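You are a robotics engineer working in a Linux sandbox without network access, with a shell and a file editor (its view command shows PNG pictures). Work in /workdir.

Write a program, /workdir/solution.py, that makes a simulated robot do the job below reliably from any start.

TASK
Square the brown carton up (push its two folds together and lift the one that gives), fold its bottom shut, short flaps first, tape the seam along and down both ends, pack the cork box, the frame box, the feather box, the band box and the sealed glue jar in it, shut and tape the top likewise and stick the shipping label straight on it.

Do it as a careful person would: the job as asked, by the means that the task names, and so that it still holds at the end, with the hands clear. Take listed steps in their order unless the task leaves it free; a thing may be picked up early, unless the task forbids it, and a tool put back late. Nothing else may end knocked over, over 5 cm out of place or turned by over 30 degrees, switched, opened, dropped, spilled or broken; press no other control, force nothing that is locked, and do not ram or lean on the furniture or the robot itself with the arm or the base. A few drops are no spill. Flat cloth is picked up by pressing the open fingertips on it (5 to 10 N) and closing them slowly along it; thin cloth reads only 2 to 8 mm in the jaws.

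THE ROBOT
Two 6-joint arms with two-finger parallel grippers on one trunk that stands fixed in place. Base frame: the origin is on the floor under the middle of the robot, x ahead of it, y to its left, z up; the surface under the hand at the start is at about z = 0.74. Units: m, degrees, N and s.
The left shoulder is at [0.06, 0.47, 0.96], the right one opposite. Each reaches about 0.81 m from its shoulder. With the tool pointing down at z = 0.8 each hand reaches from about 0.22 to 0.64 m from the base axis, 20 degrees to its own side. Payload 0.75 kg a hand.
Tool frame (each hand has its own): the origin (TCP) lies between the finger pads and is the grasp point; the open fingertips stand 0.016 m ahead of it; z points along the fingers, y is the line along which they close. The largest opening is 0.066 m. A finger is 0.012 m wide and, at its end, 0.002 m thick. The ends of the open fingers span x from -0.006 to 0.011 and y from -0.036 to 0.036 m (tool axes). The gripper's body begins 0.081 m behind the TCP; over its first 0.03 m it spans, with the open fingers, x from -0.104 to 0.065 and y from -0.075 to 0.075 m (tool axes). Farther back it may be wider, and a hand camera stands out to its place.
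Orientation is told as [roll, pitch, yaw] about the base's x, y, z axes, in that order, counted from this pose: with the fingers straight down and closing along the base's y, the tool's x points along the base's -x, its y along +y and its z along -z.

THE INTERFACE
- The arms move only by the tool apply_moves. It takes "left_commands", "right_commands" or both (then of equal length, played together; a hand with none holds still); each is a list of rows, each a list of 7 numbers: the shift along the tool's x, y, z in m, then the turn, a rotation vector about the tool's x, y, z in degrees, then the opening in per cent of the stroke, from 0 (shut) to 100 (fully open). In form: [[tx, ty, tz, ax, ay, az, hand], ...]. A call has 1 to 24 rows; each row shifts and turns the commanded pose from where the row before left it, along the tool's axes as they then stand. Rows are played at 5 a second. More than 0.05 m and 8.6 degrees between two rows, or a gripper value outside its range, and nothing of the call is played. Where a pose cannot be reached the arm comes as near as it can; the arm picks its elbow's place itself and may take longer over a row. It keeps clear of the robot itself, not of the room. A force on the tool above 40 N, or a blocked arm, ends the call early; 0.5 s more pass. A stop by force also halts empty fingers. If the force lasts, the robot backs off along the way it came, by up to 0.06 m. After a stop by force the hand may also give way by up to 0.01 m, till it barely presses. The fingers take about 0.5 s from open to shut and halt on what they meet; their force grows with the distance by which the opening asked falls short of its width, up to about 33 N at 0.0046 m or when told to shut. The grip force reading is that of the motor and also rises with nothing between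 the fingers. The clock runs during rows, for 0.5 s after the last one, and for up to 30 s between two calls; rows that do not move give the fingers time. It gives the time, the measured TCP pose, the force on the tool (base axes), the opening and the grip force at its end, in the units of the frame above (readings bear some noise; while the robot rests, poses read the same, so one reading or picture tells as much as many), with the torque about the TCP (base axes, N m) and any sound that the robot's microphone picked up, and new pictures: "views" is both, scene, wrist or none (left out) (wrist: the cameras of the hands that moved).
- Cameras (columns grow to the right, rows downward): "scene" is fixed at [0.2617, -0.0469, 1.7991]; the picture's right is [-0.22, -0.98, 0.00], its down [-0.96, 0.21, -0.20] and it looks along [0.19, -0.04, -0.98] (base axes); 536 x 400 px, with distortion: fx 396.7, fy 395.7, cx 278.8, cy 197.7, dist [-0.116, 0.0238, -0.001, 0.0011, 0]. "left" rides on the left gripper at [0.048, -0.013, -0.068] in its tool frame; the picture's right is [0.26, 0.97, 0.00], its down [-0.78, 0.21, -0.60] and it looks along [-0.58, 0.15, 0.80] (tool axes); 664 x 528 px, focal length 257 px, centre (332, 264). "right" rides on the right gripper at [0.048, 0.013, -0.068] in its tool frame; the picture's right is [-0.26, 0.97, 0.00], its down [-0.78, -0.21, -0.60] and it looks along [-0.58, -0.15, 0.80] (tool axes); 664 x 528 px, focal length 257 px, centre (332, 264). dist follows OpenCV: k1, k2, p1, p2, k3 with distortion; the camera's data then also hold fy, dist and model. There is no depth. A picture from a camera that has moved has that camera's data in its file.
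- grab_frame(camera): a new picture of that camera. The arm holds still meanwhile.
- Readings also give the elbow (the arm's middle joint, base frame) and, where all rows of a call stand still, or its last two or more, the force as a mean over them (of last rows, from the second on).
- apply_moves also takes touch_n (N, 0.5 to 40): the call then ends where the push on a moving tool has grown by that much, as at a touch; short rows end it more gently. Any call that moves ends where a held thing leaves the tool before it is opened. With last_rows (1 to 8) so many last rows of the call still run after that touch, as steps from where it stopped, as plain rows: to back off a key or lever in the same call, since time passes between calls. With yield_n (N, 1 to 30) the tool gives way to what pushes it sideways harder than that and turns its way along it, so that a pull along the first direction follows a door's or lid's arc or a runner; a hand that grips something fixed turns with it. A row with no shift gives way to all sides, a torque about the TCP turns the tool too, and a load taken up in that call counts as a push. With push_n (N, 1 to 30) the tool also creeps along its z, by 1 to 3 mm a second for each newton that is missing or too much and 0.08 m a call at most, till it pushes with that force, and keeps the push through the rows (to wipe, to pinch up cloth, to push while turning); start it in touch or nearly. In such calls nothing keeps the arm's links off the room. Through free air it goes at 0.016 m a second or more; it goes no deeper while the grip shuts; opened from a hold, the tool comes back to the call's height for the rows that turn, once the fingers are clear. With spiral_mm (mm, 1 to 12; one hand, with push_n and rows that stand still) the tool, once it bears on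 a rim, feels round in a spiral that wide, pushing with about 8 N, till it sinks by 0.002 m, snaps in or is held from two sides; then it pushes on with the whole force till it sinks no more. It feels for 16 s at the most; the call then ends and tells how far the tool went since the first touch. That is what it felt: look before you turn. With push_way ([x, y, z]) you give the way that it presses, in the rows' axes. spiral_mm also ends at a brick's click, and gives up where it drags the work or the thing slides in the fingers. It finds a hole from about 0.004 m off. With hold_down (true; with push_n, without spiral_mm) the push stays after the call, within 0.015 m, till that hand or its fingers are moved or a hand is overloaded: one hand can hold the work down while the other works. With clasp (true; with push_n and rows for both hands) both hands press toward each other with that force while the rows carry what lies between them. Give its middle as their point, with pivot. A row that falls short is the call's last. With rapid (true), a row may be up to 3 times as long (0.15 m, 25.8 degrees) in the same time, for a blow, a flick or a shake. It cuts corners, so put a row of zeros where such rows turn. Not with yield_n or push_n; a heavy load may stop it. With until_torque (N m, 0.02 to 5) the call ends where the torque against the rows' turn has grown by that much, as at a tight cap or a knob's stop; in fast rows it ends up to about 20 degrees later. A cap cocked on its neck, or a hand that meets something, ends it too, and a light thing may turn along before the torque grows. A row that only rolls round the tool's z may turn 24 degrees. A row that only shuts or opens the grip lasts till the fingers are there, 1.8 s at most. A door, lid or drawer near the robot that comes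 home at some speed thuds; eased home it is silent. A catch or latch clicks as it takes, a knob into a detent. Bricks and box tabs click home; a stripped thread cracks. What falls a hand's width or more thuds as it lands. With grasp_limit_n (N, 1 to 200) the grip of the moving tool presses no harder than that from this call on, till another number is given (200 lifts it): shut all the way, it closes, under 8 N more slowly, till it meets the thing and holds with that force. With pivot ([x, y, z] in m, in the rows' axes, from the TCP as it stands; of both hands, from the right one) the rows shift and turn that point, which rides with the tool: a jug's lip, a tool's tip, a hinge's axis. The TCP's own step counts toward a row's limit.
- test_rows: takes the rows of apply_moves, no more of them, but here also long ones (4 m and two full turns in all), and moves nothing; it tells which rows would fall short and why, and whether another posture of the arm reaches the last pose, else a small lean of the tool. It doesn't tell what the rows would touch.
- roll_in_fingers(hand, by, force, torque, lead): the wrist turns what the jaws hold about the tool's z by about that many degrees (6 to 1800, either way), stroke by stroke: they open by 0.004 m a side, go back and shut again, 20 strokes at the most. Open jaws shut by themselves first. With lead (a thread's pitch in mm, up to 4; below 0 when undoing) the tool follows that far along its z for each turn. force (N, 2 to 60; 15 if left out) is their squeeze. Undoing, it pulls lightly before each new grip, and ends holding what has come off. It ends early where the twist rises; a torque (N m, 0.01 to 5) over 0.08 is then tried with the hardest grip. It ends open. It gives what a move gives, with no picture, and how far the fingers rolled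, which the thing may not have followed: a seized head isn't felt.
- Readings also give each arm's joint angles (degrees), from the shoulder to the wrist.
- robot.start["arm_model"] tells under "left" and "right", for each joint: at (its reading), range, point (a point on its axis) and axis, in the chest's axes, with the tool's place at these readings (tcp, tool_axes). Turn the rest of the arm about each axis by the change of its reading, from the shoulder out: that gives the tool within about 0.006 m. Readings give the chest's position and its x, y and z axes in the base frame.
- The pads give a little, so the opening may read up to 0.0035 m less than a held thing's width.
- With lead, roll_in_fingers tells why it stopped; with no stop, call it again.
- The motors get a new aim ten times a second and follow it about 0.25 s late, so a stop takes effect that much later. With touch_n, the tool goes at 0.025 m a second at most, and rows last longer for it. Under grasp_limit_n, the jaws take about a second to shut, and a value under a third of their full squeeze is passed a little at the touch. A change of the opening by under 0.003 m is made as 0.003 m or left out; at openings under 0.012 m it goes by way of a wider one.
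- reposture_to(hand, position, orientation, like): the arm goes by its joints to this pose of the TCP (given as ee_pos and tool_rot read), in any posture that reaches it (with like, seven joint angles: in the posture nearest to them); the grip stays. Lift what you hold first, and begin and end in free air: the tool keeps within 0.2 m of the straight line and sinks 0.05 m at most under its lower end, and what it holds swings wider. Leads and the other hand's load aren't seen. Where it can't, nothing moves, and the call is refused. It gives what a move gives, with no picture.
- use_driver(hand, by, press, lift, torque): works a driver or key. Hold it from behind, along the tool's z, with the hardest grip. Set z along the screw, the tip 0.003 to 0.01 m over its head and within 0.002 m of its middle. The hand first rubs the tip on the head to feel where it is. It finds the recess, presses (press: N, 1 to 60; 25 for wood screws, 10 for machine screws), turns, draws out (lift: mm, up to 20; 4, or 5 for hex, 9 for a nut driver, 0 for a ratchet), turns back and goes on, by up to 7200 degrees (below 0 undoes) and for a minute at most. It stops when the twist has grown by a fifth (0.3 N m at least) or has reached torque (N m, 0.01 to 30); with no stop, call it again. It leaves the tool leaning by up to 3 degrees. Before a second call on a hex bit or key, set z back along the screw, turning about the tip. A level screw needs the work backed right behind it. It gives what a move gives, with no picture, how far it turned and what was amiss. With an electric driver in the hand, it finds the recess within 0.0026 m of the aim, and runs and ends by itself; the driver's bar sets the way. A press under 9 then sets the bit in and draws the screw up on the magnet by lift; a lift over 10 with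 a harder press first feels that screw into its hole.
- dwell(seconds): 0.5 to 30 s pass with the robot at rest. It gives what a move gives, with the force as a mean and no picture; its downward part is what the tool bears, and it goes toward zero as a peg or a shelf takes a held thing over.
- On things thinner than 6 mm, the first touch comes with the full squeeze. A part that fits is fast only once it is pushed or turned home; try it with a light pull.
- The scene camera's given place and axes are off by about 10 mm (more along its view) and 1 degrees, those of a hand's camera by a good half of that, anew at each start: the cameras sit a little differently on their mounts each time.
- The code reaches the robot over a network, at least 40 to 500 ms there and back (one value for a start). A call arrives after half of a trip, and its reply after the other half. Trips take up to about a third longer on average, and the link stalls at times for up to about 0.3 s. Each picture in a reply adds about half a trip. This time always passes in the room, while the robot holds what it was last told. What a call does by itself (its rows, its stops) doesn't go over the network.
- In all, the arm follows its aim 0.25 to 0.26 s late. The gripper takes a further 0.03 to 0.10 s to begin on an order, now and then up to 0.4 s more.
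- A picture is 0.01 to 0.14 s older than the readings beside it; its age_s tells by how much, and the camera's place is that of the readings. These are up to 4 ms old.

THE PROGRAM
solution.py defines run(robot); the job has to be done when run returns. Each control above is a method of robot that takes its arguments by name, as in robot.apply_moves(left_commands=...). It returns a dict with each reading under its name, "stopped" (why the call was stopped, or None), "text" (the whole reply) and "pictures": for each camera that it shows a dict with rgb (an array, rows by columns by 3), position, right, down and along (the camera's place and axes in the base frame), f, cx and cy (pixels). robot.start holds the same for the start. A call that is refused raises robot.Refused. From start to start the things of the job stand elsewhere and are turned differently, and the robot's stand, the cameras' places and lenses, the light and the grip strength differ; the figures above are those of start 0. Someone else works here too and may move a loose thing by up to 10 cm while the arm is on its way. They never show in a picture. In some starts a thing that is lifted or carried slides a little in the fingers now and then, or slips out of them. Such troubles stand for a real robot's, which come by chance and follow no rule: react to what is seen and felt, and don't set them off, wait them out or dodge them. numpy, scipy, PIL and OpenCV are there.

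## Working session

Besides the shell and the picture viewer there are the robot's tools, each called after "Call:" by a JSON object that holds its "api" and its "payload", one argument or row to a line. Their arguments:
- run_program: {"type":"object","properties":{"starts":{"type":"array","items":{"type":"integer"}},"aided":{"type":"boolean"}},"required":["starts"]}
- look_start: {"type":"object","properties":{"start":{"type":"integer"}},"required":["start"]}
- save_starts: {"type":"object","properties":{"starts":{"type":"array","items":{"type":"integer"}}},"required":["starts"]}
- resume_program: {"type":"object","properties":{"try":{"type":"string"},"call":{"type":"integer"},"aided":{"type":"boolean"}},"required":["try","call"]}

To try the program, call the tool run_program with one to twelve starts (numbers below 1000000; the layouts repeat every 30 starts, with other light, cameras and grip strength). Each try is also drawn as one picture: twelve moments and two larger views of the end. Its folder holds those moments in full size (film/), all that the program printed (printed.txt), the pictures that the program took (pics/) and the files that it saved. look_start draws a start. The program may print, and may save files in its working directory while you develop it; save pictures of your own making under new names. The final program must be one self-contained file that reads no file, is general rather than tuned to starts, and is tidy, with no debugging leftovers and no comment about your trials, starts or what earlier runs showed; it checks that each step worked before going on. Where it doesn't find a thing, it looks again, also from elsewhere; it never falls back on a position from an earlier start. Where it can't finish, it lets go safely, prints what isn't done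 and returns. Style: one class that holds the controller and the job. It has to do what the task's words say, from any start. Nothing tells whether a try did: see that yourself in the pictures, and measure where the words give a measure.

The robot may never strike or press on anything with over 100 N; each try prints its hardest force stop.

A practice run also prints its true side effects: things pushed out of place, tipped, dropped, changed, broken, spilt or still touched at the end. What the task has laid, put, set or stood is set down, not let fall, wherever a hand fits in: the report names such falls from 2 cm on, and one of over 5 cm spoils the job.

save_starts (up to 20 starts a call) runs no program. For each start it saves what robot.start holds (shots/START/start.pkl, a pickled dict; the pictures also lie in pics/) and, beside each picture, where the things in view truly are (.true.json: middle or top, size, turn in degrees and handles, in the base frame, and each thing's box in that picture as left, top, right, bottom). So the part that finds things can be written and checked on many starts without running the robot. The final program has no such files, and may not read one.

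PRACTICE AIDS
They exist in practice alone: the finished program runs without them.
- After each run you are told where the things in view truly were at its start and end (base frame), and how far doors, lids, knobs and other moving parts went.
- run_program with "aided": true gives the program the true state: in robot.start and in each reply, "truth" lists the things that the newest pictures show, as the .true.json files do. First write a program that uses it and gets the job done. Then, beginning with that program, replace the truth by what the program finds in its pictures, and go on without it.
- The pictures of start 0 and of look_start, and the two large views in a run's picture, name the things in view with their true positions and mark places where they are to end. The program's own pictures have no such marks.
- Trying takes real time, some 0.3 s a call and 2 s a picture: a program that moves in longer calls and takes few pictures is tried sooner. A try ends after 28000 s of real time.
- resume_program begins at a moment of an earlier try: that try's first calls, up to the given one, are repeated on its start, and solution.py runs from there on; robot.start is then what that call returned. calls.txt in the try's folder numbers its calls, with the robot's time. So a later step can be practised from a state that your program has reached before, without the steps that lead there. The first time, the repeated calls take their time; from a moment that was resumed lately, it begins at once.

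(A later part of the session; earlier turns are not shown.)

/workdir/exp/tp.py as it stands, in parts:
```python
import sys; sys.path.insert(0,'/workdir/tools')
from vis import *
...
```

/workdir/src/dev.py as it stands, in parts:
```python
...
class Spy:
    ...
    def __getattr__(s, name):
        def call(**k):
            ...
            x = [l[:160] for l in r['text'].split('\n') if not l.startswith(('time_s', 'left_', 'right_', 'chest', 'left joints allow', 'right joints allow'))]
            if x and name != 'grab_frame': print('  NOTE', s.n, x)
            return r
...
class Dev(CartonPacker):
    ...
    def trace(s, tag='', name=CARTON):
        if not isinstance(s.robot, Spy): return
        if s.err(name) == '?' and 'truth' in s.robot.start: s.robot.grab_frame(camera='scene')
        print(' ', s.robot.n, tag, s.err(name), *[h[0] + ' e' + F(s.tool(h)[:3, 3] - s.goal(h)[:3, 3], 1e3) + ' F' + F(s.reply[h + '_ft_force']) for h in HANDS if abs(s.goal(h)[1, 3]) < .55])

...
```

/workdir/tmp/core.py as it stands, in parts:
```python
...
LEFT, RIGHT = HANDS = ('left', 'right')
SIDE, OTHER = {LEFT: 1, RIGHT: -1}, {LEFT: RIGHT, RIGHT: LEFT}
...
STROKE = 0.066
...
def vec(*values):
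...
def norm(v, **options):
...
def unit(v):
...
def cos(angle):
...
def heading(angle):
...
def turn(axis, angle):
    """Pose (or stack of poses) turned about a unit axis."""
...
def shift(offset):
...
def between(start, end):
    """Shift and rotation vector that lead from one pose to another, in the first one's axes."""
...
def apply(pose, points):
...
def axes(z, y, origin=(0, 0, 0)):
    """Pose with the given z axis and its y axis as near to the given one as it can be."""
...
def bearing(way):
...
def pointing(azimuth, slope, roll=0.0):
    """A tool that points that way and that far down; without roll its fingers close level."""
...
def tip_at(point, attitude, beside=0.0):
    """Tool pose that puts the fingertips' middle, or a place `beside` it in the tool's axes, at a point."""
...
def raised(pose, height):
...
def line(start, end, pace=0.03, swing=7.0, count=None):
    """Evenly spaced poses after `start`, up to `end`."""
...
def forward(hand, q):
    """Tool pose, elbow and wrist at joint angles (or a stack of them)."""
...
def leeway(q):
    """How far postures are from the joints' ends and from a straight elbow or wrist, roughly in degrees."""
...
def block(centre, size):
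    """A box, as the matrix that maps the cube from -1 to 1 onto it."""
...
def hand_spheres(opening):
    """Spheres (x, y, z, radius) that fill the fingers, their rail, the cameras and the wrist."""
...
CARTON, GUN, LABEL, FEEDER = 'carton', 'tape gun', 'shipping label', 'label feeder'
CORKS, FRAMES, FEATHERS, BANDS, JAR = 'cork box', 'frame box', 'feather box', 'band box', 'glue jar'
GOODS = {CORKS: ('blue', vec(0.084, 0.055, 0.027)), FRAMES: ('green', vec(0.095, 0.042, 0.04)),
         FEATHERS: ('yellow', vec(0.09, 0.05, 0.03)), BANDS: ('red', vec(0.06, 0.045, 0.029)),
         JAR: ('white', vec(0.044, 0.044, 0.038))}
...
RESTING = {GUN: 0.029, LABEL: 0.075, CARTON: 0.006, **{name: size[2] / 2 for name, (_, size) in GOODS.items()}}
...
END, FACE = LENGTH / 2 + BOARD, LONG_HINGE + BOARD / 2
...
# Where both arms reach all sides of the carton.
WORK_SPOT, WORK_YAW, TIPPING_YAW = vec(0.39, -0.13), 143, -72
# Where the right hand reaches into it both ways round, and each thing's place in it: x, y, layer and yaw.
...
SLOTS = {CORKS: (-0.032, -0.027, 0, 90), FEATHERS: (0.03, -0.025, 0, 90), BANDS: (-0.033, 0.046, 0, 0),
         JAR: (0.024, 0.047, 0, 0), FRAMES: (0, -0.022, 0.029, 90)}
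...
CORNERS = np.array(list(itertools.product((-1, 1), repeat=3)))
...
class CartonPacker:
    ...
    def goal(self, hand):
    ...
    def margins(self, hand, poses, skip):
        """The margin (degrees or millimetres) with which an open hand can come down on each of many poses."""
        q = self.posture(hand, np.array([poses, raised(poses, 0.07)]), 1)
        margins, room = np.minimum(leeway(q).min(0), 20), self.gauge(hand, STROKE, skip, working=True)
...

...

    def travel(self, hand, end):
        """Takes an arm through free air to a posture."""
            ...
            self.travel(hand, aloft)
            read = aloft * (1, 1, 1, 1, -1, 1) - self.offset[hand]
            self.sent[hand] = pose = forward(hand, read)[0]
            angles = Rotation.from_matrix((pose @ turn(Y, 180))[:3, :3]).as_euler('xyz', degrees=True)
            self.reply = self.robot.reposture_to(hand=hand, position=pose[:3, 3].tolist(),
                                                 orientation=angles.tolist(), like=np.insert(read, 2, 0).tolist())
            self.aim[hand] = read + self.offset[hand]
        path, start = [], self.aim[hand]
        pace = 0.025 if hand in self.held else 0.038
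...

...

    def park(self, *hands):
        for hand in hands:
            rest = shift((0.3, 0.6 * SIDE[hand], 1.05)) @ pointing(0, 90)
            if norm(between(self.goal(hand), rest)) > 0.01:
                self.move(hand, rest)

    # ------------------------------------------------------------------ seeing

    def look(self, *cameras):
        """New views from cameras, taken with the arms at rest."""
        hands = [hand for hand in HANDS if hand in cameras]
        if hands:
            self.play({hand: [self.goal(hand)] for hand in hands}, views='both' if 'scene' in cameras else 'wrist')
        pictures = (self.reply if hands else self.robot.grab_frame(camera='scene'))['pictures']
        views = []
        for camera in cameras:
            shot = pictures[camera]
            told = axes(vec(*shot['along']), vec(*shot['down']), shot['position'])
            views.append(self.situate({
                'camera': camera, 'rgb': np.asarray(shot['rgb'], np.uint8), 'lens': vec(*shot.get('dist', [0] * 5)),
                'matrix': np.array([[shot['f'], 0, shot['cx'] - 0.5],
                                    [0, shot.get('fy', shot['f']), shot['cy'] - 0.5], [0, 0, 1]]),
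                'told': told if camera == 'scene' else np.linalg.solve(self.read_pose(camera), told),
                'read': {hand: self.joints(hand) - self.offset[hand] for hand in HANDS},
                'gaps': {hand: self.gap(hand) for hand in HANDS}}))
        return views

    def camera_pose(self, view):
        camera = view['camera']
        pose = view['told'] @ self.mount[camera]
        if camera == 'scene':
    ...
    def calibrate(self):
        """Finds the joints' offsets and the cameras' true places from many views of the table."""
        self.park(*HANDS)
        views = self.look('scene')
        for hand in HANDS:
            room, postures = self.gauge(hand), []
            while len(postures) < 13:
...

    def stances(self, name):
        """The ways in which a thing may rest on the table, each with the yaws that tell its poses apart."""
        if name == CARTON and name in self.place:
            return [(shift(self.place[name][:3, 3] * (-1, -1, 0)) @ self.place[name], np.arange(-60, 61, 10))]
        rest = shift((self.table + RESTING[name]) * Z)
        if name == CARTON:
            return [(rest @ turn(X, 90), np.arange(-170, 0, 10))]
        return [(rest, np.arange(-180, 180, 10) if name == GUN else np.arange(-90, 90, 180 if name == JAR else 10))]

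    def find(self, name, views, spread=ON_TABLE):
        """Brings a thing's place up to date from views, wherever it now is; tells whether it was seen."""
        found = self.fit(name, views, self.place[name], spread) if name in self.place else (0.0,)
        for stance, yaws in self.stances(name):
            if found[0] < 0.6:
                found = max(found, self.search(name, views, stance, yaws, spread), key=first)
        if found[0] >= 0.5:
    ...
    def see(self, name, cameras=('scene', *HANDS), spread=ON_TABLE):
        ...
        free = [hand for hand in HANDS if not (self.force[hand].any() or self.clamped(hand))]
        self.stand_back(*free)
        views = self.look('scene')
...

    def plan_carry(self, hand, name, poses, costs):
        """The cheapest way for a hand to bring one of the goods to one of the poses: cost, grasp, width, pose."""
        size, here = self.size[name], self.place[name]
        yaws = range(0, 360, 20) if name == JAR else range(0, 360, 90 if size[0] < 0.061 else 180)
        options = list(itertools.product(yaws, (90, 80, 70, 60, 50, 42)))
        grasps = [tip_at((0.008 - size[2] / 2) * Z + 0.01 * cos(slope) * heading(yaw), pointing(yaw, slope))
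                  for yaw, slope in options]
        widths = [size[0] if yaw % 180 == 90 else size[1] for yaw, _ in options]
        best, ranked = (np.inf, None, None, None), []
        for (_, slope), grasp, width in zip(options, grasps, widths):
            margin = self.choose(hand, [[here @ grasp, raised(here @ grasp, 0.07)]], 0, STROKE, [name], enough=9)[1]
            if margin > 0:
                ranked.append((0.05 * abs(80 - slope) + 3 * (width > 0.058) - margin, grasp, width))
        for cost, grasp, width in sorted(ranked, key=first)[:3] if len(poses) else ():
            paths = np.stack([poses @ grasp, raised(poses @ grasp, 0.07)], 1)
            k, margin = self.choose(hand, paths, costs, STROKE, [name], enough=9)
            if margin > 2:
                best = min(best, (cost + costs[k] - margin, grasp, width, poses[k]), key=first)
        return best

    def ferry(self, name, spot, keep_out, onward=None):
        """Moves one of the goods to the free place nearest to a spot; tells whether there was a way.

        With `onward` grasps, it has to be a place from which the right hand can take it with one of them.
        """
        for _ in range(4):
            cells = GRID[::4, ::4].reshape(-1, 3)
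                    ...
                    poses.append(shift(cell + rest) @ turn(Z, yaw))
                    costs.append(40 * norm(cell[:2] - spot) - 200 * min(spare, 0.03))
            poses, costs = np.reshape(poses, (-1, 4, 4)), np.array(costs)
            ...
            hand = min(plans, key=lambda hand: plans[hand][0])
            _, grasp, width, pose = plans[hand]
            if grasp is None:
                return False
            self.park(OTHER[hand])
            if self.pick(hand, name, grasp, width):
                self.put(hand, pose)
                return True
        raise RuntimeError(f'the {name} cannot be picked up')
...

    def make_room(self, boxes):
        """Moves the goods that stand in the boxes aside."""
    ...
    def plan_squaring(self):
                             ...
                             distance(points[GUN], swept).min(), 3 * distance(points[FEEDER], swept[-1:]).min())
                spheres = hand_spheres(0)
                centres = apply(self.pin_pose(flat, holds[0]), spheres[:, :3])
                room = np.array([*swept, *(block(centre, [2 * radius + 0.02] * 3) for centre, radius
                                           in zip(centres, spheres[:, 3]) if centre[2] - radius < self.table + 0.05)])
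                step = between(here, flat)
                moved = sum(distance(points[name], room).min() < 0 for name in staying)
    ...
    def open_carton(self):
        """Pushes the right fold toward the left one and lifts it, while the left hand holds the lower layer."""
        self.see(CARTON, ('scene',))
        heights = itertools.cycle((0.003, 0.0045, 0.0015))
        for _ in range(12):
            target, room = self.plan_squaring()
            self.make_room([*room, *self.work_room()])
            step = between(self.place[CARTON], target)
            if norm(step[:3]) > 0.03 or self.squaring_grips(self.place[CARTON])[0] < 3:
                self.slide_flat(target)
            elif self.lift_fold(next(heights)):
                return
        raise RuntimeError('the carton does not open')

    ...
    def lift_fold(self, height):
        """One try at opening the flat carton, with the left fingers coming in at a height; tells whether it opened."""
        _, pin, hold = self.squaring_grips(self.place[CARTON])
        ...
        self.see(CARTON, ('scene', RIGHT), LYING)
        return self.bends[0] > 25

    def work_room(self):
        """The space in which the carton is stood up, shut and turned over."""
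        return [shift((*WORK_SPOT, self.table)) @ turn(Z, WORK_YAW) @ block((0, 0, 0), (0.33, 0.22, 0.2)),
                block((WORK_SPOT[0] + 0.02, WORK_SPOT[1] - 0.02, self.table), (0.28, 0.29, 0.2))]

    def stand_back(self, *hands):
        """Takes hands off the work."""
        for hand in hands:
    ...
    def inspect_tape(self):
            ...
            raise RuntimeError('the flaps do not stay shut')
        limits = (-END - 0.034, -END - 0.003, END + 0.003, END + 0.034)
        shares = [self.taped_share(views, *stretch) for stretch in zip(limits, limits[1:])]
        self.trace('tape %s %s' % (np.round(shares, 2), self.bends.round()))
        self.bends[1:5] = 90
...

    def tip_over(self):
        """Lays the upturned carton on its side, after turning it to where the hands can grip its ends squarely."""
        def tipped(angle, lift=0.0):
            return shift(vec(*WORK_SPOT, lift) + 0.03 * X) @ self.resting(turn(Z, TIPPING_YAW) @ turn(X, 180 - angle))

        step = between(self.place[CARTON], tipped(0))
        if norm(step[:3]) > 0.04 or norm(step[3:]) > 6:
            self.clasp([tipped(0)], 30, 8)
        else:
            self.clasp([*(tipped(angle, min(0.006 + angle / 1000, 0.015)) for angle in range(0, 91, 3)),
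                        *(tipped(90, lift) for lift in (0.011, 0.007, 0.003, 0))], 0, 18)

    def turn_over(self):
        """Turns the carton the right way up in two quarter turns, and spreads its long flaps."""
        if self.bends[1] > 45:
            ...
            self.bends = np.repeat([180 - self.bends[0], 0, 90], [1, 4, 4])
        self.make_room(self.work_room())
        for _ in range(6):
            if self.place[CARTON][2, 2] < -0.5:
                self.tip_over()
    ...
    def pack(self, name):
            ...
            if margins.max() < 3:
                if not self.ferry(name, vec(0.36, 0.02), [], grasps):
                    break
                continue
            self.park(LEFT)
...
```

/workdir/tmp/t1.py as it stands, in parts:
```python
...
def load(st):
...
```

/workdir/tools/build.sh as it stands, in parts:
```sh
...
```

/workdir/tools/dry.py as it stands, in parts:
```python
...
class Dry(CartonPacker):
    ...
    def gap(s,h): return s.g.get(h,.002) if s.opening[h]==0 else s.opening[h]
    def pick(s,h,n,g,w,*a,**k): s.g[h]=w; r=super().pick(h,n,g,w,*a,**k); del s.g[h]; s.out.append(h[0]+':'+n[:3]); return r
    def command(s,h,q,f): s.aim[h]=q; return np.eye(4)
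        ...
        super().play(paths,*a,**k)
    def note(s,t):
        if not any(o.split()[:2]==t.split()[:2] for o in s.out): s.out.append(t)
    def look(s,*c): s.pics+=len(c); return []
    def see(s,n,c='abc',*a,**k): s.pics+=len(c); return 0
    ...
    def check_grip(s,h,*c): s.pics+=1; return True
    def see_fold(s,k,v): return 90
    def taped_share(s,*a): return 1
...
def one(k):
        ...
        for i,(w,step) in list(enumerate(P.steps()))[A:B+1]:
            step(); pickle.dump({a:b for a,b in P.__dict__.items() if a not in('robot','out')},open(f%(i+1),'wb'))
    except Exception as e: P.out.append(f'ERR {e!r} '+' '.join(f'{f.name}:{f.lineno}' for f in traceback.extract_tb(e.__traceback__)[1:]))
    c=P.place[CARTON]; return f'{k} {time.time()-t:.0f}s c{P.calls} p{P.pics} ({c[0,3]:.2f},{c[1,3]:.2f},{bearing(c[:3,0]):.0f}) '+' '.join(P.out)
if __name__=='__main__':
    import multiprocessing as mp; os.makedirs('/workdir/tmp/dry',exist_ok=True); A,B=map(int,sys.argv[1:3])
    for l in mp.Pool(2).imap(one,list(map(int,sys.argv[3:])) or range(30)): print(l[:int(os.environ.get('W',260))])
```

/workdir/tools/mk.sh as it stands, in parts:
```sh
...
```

```bash
cd /workdir && cat > tmp/e.py <<'EOF'
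import sys; sys.path.insert(0,'tools')
from ed import *
sub('''        limits = (-END - 0.034, -END - 0.003, END + 0.003, END + 0.034)
        shares = [self.taped_share(views, *stretch) for stretch in zip(limits, limits[1:])]
''','''        stretches = ((-END - 0.034, -END - 0.008), (-END, END), (END + 0.008, END + 0.034))
        shares = [self.taped_share(views, *stretch) for stretch in stretches]
''')
s=open('tools/dry.py').read()
s=s.replace("    def note(s,t):\n","    def note(s,t):\n        if re.match(r'HIT (fold_long_flaps:\\d+ r -\\d+ -7|(lay|rub)_label:\\d+ r -\\d -1$)',t) or 'HIT' in t and s.holds(LABEL): return\n")
s=s.replace("s.out.append(h[0]+':'+n[:3])","s.pk=getattr(s,'pk','')+(n[:2] if h==LEFT else n[:2].upper())").replace("not in('robot','out')","not in('robot','out','pk')")
s=s.replace("return f'{k} {time.time()-t:.0f}s c{P.calls} p{P.pics} ({c[0,3]:.2f},{c[1,3]:.2f},{bearing(c[:3,0]):.0f}) '+' '.join(P.out)","return f'{k} '+(f'{time.time()-t:.0f}s c{P.calls} p{P.pics} ({c[0,3]:.2f},{c[1,3]:.2f},{bearing(c[:3,0]):.0f}) '+getattr(P,'pk','')+' ')*bool(VERB)+' '.join(P.out)")
s=s.replace("print(l[:int(os.environ.get('W',260))])","print(l[:int(os.environ.get('W',260))],end='\\n' if len(l)>4 else '')")
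open('tools/dry.py','w').write(s)
EOF
python3 tmp/e.py; tools/build.sh
cat > tools/top.py <<'EOF'
"""top.py layout_step ... : top view of cached dry states"""
import sys; sys.path.insert(0,'/workdir/tools')
from vis import *
def draw(P,extra=(),label=''):
    im=np.full((330,540,3),255,np.uint8); px=lambda p:np.int32(np.c_[(0.45-p[:,1])*450,(0.85-p[:,0])*450])
    for b in [*P.obstacles()]: cv2.polylines(im,[cv2.convexHull(px(apply(b,CORNERS)))],True,(0,0,0))
    for b in extra: cv2.polylines(im,[cv2.convexHull(px(apply(b,CORNERS)))],True,(255,0,0))
    for n in GOODS:
        if n not in P.packed: cv2.putText(im,n[:2],tuple(px(P.place[n][None,:3,3])[0]-(7,-4)),0,.4,(0,0,255))
    cv2.polylines(im,[px(np.array([[P.edges[0],-.8],P.edges,[.85,P.edges[1]]]))],False,(0,160,0)); cv2.putText(im,label,(5,20),0,.6,(0,0,0))
    for x in np.arange(.2,.8,.1):
        for y in np.arange(-.7,.45,.1): cv2.circle(im,tuple(px(np.array([[x,y]]))[0]),2 if abs(y)<.01 else 1,(200,120,0),-1)
    return im
if __name__=='__main__':
    ims=[]
    for a in sys.argv[1:]:
        P=CartonPacker.__new__(CartonPacker); P.__dict__.update(pickle.load(open(f'/workdir/tmp/dry/{a}.pkl','rb'))); ims.append(draw(P,label=a))
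    sheet(ims,min(3,len(ims)))
EOF
python3 tools/top.py 3_10 6_8 7_5 11_5 1_13 0_6; python3 tools/dry.py 13 14
```

```text
0 1 2 3 ERR FileNotFoundError(2, 'No such file or directory') 
4 5 6 ERR FileNotFoundError(2, 'No such file or directory') 
7 8 9 10 11 12 13 14 15 16 17 18 19 20 21 22 23 24 25 26 27 28 29 
```

View /workdir/tmp/a.png

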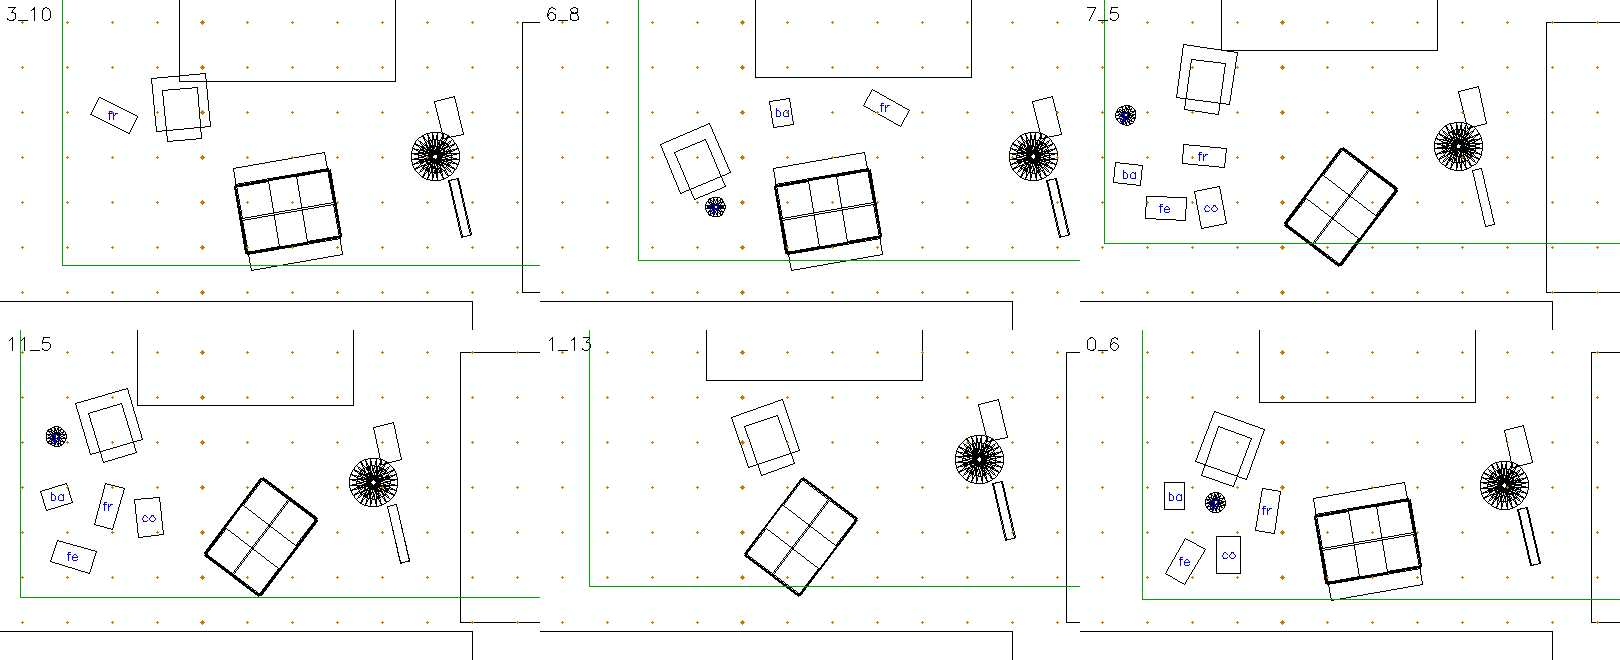

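```bash
cd /workdir && cat > tmp/e.py <<'EOF'
import sys; sys.path.insert(0,'tools')
from ed import *
sub("WORK_SPOT, WORK_YAW, TIPPING_YAW = vec(0.39, -0.13), 143, -72","WORK_SPOT, WORK_YAW = vec(0.39, -0.13), 143")
sub('''                spheres = hand_spheres(0)
                centres = apply(self.pin_pose(flat, holds[0]), spheres[:, :3])
                room = np.array([*swept, *(block(centre, [2 * radius + 0.02] * 3) for centre, radius
                                           in zip(centres, spheres[:, 3]) if centre[2] - radius < self.table + 0.05)])
''','''                room = np.array([*swept, *self.hand_room(self.pin_pose(flat, holds[0]), 0)])
''')
sub('''    def make_room(self, boxes):''','''    def hand_room(self, pose, opening):
        """Boxes round those parts of a hand that come low enough to meet the goods."""
        spheres = hand_spheres(opening)
        return [block(centre, [2 * radius + 0.02] * 3) for centre, radius
                in zip(apply(pose, spheres[:, :3]), spheres[:, 3]) if centre[2] - radius < self.table + 0.05]

    def make_room(self, boxes):''')
rep('clasp','''
    def clasping(self, pose, pitch, gap=0.0):
        """Both hands at the carton's ends."""
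        return {hand: pose @ tip_at((-side * (END + gap), 0.038, -0.025),
                                    axes(side * X, side * vec(0, -1, -0.3)) @ turn(Y, pitch))
                for hand, side in SIDE.items()}

    def clasp(self, way, pitch, push):
        """Both hands clasp the upturned carton by its ends and lead it through poses."""
        def carry(poses, force):
            self.play(self.clasping(np.array(poses), pitch),
                      {hand: side * force * poses[-1][:3, 0] for hand, side in SIDE.items()})

        for hand, pose in self.clasping(self.place[CARTON], pitch, 0.03).items():
            self.move(hand, pose, 0.053, -SIDE[hand])
        if self.see(CARTON) > 0.015:
            return
        start = self.place[CARTON]
        self.go_both(self.clasping(start, pitch, 0.012))
        self.trim(*HANDS)
        self.go_both(self.clasping(start, pitch), 0.003)
        carry([start] * 5, push)
        carry(line(start, way[0], 0.006, 2), push)
        self.trace('clasp')
        carry(way, push)
        carry([way[-1]] * 5, 0)
        self.place[CARTON] = way[-1]
        self.go_both(self.clasping(way[-1], pitch, 0.03), 0.006)
        self.see(CARTON)

    def tipped(self, spot, angle, lift=0.0):
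        return raised(spot @ self.resting(turn(X, 180 - angle)), lift)

    def plan_tipping(self):
        """A spot where the hands can tip the carton clear of the gun and the feeder, and the room that they take."""
        plans = []
        for x, y, yaw in itertools.product((0.03, 0.01, -0.01), np.arange(-0.06, 0.07, 0.02), (0, -8, 8)):
            spot = shift((*(WORK_SPOT + (x, y)), 0)) @ turn(Z, yaw - 72)
            holds = [self.clasping(self.tipped(spot, angle), 0, gap)
                     for angle, gap in itertools.product((0, 45, 90), (0, 0.03))]
            margin = min(self.choose(hand, [[hold[hand] for hold in holds]], 0, 0.053, (CARTON, *HANDS, *GOODS),
                                     -side, 10)[1] for hand, side in SIDE.items())
            plans.append((50 * np.hypot(x - 0.03, y) + 0.2 * abs(yaw) - margin, spot, holds))
        _, spot, holds = min(plans, key=first)
        return spot, [box for hold in holds for pose in hold.values() for box in self.hand_room(pose, 0.053)]
''')
rep('tip_over','''
    def tip_over(self):
        """Lays the upturned carton on its side, after turning it to where the hands can grip its ends squarely."""
        spot, room = self.plan_tipping()
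        room += [*self.work_room(), *self.tipped(spot, 90) @ self.body(CARTON)]
        if self.in_the_way(room):
            self.make_room(room)
        step = between(self.place[CARTON], self.tipped(spot, 0))
        if norm(step[:3]) > 0.04 or norm(step[3:]) > 6:
            self.clasp([self.tipped(spot, 0)], 30, 8)
        else:
            self.clasp([*(self.tipped(spot, angle, min(0.006 + angle / 1000, 0.015)) for angle in range(0, 91, 3)),
                        *(self.tipped(spot, 90, lift) for lift in (0.011, 0.007, 0.003, 0))], 0, 18)
''')
sub('''        self.make_room(self.work_room())
        for _ in range(6):
            if self.place''','''        self.park(*HANDS)
        self.review()
        for _ in range(6):
            if self.place''')
sub('''                if not self.ferry(name, vec(0.36, 0.02), [], grasps):
                    break
''','''                if not any(self.ferry(name, vec(0.36, 0.02), [], onward) for onward in (grasps, None)):
                    break
''')
sub("costs.append(40 * norm(cell[:2] - spot) - 200 * min(spare, 0.03))","costs.append(40 * norm(cell[:2] - spot) + 150 * max(cell[0] - 0.54, 0) - 200 * min(spare, 0.03))")
sub("            if margin > 0:\n                ranked","            if margin > -2:\n                ranked")
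EOF
python3 tmp/e.py; tools/build.sh; time python3 tools/dry.py 1 14
```

```text
0 1 2 3 LEE travel:816 l -1 [ 24.  67.  21.  10.  92. -91.] LEE pick:1083 l 0 [ 24.  67.  23.  10.  91. -92.] LEE pick:1084 l 2 [ 24.  68.  26.  10.  87. -92.] LEE pick:1087 l 2 [ 24.  68.  27.  10.  86. -93.] LEE pick:1088 l -0 [ 24.  70.  28.  10.  82. -93.] LEE p
4 5 6 ERR RuntimeError('the band box cannot be taken to the carton') pack:1862
7 8 9 10 11 12 13 14 15 LEE pick:1088 r 1 [ 35.  69.  43.  54.  56. -91.] LEE pick:1089 r 1 [ 35.  69.  43.  54.  56. -91.] LEE pick:1095 r 2 [ 35.  68.  44.  53.  56. -90.]
16 17 18 19 20 21 22 23 24 25 26 27 28 29 
real	5m41.952s
user	10m3.366s
sys	0m52.252s
```

```bash
cd /workdir && V=1 W=2000 python3 tools/dry.py 1 1 3 6 | cut -c1-120; V=1 W=2000 python3 tools/dry.py 6 10 3 6| cut -c1-100; python3 tools/top.py 3_2 3_10 15_2 6_2 6_6 6_8; python3 - <<'EOF'
import pickle,numpy as np
L=pickle.load(open('/workdir/tmp/layouts.pkl','rb'))
for k in (3,6): print({n:p[:2,3].round(2).tolist() for n,p in L[k]['place'].items()})
EOF
```

```text
3 12s c68 p31 (0.50,-0.20,-105) cogl (120,)
6 18s c87 p38 (0.43,-0.26,-120) coFRgl (120,)
3 6s c419 p167 (0.38,-0.19,100) coCOfeFEbaBAGLfrFR (68,0.019,0.003) (68,0.019,0.009) (64,0.019,0.003
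6 5s c369 p142 (0.38,-0.19,100) coCOfeFE (68,0.019,0.003) (68,0.019,0.009) (64,0.019,0.003) ERR Runt
{'carton': [0.5, -0.27], 'tape gun': [0.62, -0.55], 'cork box': [0.4, 0.06], 'frame box': [0.59, 0.2], 'feather box': [0.35, 0.21], 'band box': [0.47, 0.18], 'glue jar': [0.51, 0.02], 'shipping label': [0.6, 0.04], 'label feeder': [0.6, 0.04]}
{'carton': [0.38, -0.33], 'tape gun': [0.62, -0.68], 'cork box': [0.33, 0.04], 'frame box': [0.45, -0.06], 'feather box': [0.33, 0.15], 'band box': [0.6, -0.09], 'glue jar': [0.35, -0.09], 'shipping label': [0.47, 0.09], 'label feeder': [0.47, 0.09]}
```

View /workdir/tmp/a.png

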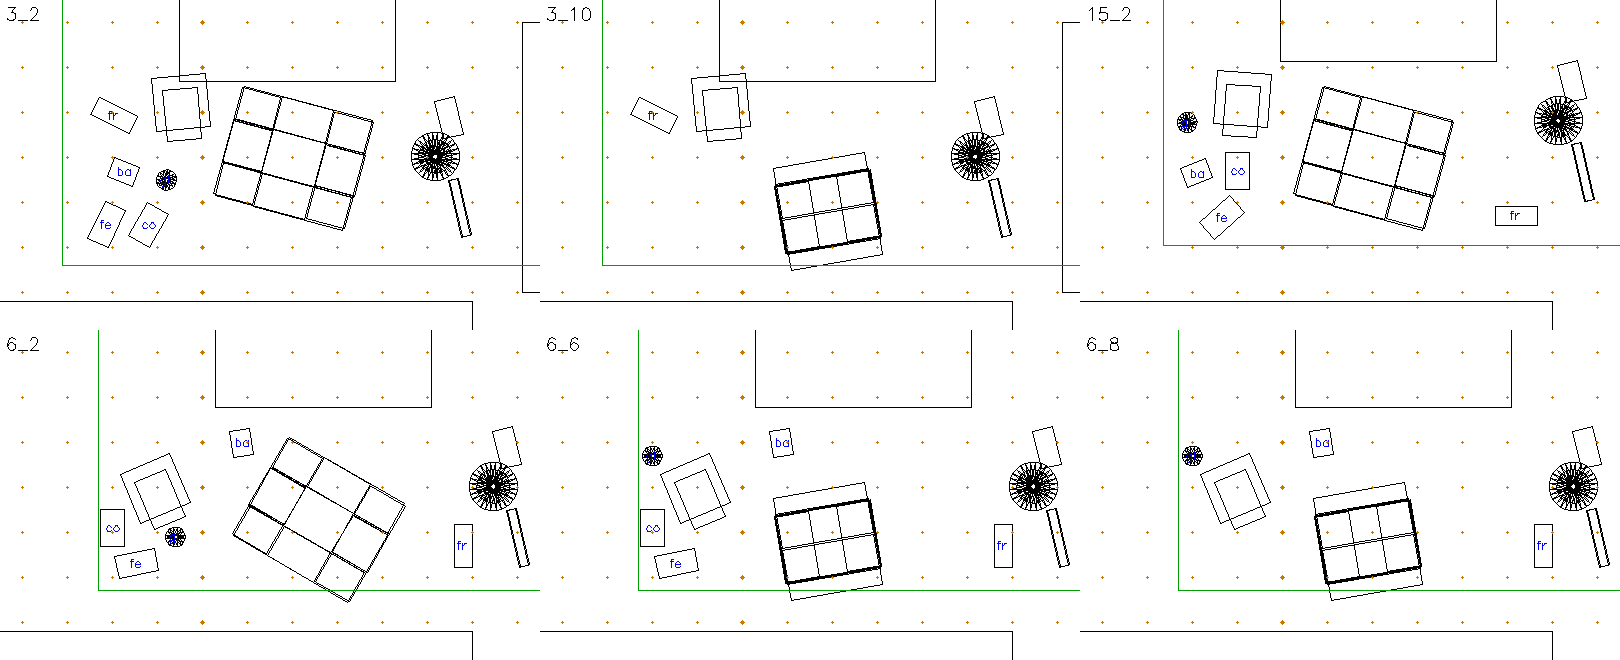

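```bash
cd /workdir && cat > tmp/e.py <<'EOF'
import sys; sys.path.insert(0,'tools')
from ed import *
rep('plan_carry','''
    def plan_carry(self, hand, name, poses, costs):
        """The cheapest way for a hand to bring one of the goods to one of the poses.

        Gives the cost, the tool's pose on the thing before and after the fingers square it, its width and the pose.
        """
        size, options = self.size[name], []
        yaws = range(0, 360, 20) if name == JAR else range(0, 360, 90 if size[0] < 0.061 else 180)
        for yaw, slope, (lean, twist) in itertools.product(yaws, (90, 80, 70, 60, 50, 42),
                                                           ((0, 0), (13, 0), (-13, 0), (0, 18), (0, -18))):
            width = size[0] if yaw % 180 == 90 else size[1]
            if not (lean or twist) or width < 0.056 and name != JAR:
                tip = (0.008 + 0.0004 * abs(lean) - size[2] / 2) * Z + 0.01 * cos(slope) * heading(yaw)
                grasp = tip_at(tip, pointing(yaw, slope))
                options.append((0.05 * abs(80 - slope) + 3 * (width > 0.058) + 80 * width * bool(lean or twist),
                                turn(heading(yaw), lean) @ turn(Z, twist) @ grasp, grasp, width))
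        margins = np.minimum(self.margins(hand, self.place[name] @ [option[1] for option in options], [name]), 9)
        ranked = [(cost - margin, *rest) for margin, (cost, *rest) in zip(margins, options) if margin > -1]
        best = (np.inf, None, None, None, None)
        for cost, taking, grasp, width in sorted(ranked, key=first)[:4] if len(poses) else ():
            paths = np.stack([poses @ grasp, raised(poses @ grasp, 0.07)], 1)
            k, margin = self.choose(hand, paths, costs, STROKE, [name], enough=9)
            if margin > 2:
                best = min(best, (cost + costs[k] - margin, taking, grasp, width, poses[k]), key=first)
        return best
''')
sub('''            _, grasp, width, pose = plans[hand]
''','''            _, taking, grasp, width, pose = plans[hand]
''')
sub('''            if self.pick(hand, name, grasp, width):
                self.put(hand, pose)
''','''            if self.pick(hand, name, taking, width):
                self.held[hand] = name, np.linalg.inv(grasp)
                self.put(hand, pose)
''')
rep('work_room','''
    def work_room(self):
        """The space in which the carton is stood up, shut and turned over, and the space that it then walls off."""
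        return [shift((*WORK_SPOT, self.table)) @ box for box in (
            turn(Z, WORK_YAW) @ block((0, 0, 0), (0.33, 0.22, 0.2)), block((0.02, -0.02, 0), (0.28, 0.29, 0.2)),
            block((0.25, -0.07, 0), (0.2, 0.34, 0.2)))]
''')
EOF
python3 tmp/e.py; tools/build.sh; time V=1 W=2000 python3 tools/dry.py 1 10 3 6 15 0 | sed 's/([-0-9.,]*) *//g'
```

```text
3 23s c420 p167 coglTAcoCOfeFEbaBAGLfrFR 
6 33s c458 p181 cofrBAGLTAcoCOfeFEbaBAGLfrFR HIT pick:1087 l -3 -16 HIT pick:1088 l -6 -16 HIT pick:1095 l -6 -16 
15 24s c439 p174 cofrTAcoCOfeFEbaBAglGLfrFR LEE travel:816 l 3 [ 42.  66.  26.  13.  73. -42.] LEE pick:1087 l 3 [ 42.  67.  29.  14.  68. -44.] LEE pick:1088 l -0 [ 42.  70.  30.  14.  65. -45.] LEE pick:1089 l -0 [ 42.  70.  30.  14.  65. -45.] LEE pick:1095 l 1 [ 42.  69.  30.  14.  66. -45.] 
0 18s c422 p167 coTAcoCOfeFEbaBAglGLfrFR 
real	0m51.808s
user	1m26.398s
sys	0m11.088s
```

```bash
cd /workdir && cat > tmp/e.py <<'EOF'
import sys; sys.path.insert(0,'tools')
from ed import *
sub("q = self.posture(hand, np.array([poses, raised(poses, 0.07)]), 1)","q = self.posture(hand, np.array([raised(poses, height) for height in np.linspace(0, 0.07, 4)]), 1)")
sub("paths = np.stack([poses @ grasp, raised(poses @ grasp, 0.07)], 1)","paths = np.stack([raised(poses @ grasp, height) for height in np.linspace(0, 0.07, 4)], 1)")
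rep('tip_on','')
rep('stand_back','')
sub('''            read = aloft * (1, 1, 1, 1, -1, 1) - self.offset[hand]
            self.sent[hand] = pose = forward(hand, read)[0]
            angles = Rotation.from_matrix((pose @ turn(Y, 180))[:3, :3]).as_euler('xyz', degrees=True)
            self.reply = self.robot.reposture_to(hand=hand, position=pose[:3, 3].tolist(),
                                                 orientation=angles.tolist(), like=np.insert(read, 2, 0).tolist())
            self.aim[hand] = read + self.offset[hand]
''','''            self.reposture(hand, aloft * (1, 1, 1, 1, -1, 1))
''')
sub('''    def travel(self, hand, end):''','''    def reposture(self, hand, q):
        """Sends an arm to a posture by its joints; its rows then count from there."""
        read = q - self.offset[hand]
        pose = forward(hand, read)[0]
        angles = Rotation.from_matrix((pose @ turn(Y, 180))[:3, :3]).as_euler('xyz', degrees=True)
        self.reply = self.robot.reposture_to(hand=hand, position=pose[:3, 3].tolist(), orientation=angles.tolist(),
                                             like=np.insert(read, 2, 0).tolist())
        self.sent[hand], self.aim[hand] = pose, q

    def travel(self, hand, end):''')
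rep('park','''
    def park(self, *hands):
        for hand in hands:
            rest = shift((0.3, 0.6 * SIDE[hand], 1.05)) @ pointing(0, 90)
            if norm(between(self.goal(hand), rest)) > 0.01:
                self.move(hand, rest)

    def withdraw(self, hand):
        """Draws a hand away from whatever it is close to, along the clearest way."""
        if self.force[hand].any():
            self.press(hand, 0 * Z)
        room = self.gauge(hand)
        for _ in range(4):
            if room(self.aim[hand][None]).min() > 0.015:
                return
            tool, options = self.goal(hand), []
            slants = [unit(heading(azimuth) + rise * Z) for azimuth in range(0, 360, 30) for rise in (0.1, 1)]
            for way in (Z, -tool[:3, 2], *slants):
                path = line(tool, shift(0.05 * way) @ tool, 0.008)
                q = self.posture(hand, np.array(path))
                if leeway(q).min() > min(leeway(self.aim[hand]), 3) - 1:
                    options.append((np.minimum(room(q).min(1), 0.02).mean() + 0.006 * way[2], path))
            if options:
                self.play({hand: max(options, key=first)[1]})

    def stand_back(self, *hands):
        for hand in hands:
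            self.withdraw(hand)
        self.park(*hands)
''')
rep('stances','''
    def stances(self, name):
        """The ways in which a thing may rest on the table, each with the yaws that tell its poses apart."""
        if name == CARTON and name in self.place:
            others = ((0, np.arange(40, 220, 10)), (90, np.arange(-180, 180, 10)), (180, np.arange(-150, 30, 10)))
            return [(shift(self.place[name][:3, 3] * (-1, -1, 0)) @ self.place[name], np.arange(-60, 61, 10)),
                    *((self.resting(turn(X, angle)), yaws) for angle, yaws in others
                      if self.bends[0] > 20 and not self.packed and abs(cos(angle) - self.place[name][2, 2]) > 0.03
                      and (angle < 180 or self.bends[5] > 45))]
        rest = shift((self.table + RESTING[name]) * Z)
        if name == CARTON:
            return [(rest @ turn(X, 90), np.arange(-170, 0, 10))]
        return [(rest, np.arange(-180, 180, 10) if name == GUN else np.arange(-90, 90, 180 if name == JAR else 10))]
''')
sub('''        for stance, yaws in self.stances(name):
            if found[0] < 0.6:
''','''        for k, (stance, yaws) in enumerate(self.stances(name)):
            if found[0] < (0.4 if k else 0.6):
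''')
sub('''        self.see(CARTON, ('scene',))
        heights = itertools.cycle((0.003, 0.0045, 0.0015))
        for _ in range(12):
''','''        self.see(CARTON, ('scene',))
        heights = itertools.cycle((0.003, 0.0045, 0.0015))
        for _ in range(12):
            if self.bends[0] > 25:
                return
''')
sub('''            elif self.lift_fold(next(heights)):
                return
''','''            else:
                self.lift_fold(next(heights))
''')
sub('''        return self.bends[0] > 25
''','')
sub("with the left fingers coming in at a height; tells whether it opened.","with the left fingers coming in at a height.")
open('src/90_run.py','w').write('''
    # ------------------------------------------------------------------ the job

    def let_go_safely(self):
        """Sets down whatever the hands hold and takes them off the work."""
        self.forget_aims()
        for hand in HANDS:
            if self.has_lost(hand):
                del self.held[hand]
                self.grip(hand, 0.03, grasp_limit_n=200)
            elif self.clamped(hand) and self.held.get(hand, (CARTON,))[0] == CARTON:
                pose = self.pose_of(CARTON)
                if not self.clamped(OTHER[hand]):
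                    self.go_by(hand, self.resting(pose)[:3, 3] - pose[:3, 3], 0.005)
                    self.place[CARTON] = self.resting(pose)
                self.leave_flap(hand)
        for hand in sorted(HANDS, key=self.held.__contains__):
            self.withdraw(hand)
            if hand in self.held and not self.holds(LABEL):
                self.reposture(hand, self.aim[hand])
                self.put(hand, self.place[self.held[hand][0]])
            self.park(hand)
            self.reposture(hand, self.aim[hand])

    def attempt(self, step, tries=4):
        """Does a step; after a mishap the hands let go, the table is looked over and the step is taken up again."""
        for left in reversed(range(tries)):
            try:
                return step()
            except (RuntimeError, self.robot.Refused) as trouble:
                print(f'Mishap: {trouble}.')
                self.trace('MISHAP')
                self.let_go_safely()
                if not left:
                    raise
                if CARTON in self.place:
                    self.see(CARTON, ('scene',), STANDING if self.place[CARTON][2, 2] > 0.5 else LYING)
                    self.review()

    def steps(self):
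        return [('find the things', self.survey), ('open the carton', self.open_carton),
                ('square the carton up', self.square_walls), ('fold the short bottom flaps', self.fold_short_flaps),
                ('shut and tape the bottom', self.seal), ('turn the carton over', self.turn_over),
                *((f'pack the {name}', functools.partial(self.pack, name)) for name in SLOTS),
                ('fold the short top flaps', self.fold_short_flaps), ('shut and tape the top', self.seal),
                ('lay the label on', self.lay_label), ('rub the label down', self.rub_label)]

    def run(self):
        steps = self.steps()
        for k, (_, step) in enumerate(steps):
            try:
                self.attempt(step)
            except (RuntimeError, self.robot.Refused) as trouble:
                print(f'Gave up, because {trouble}. Not done: {", ".join(what for what, _ in steps[k:])}.')
                return
        print('The carton is packed, taped and labelled.')


def run(robot):
    CartonPacker(robot).run()
''')
sub('''        if not isinstance(s.robot, Spy): return
''','''        if not isinstance(s.robot, Spy): return
        if tag == 'MISHAP': import sys; tag += ' ' + ' '.join(f'{f.name}:{f.lineno}' for f in traceback.extract_tb(sys.exc_info()[2])[1:])
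''')
sub("if x and name != 'grab_frame': print('  NOTE', s.n, x)","if x and name != 'grab_frame': print('  NOTE', s.n, *x)")
EOF
python3 tmp/e.py; sed -i 's/    def see_fold(s,k,v): return 90/&\n    def reposture(s,h,q): s.aim[h]=q/' tools/dry.py; tools/build.sh; time python3 tools/dry.py 1 14 3 6; RETRY=1 tools/mk.sh
```

```text
3 6 real	0m40.212s
user	1m3.456s
sys	0m7.983s
```

```bash
cd /workdir && df -h . | tail -1; du -sh runs runs/086_start0
```

```text
/dev/vda        252G  3.1G   79G   4% /
1.6G	runs
```

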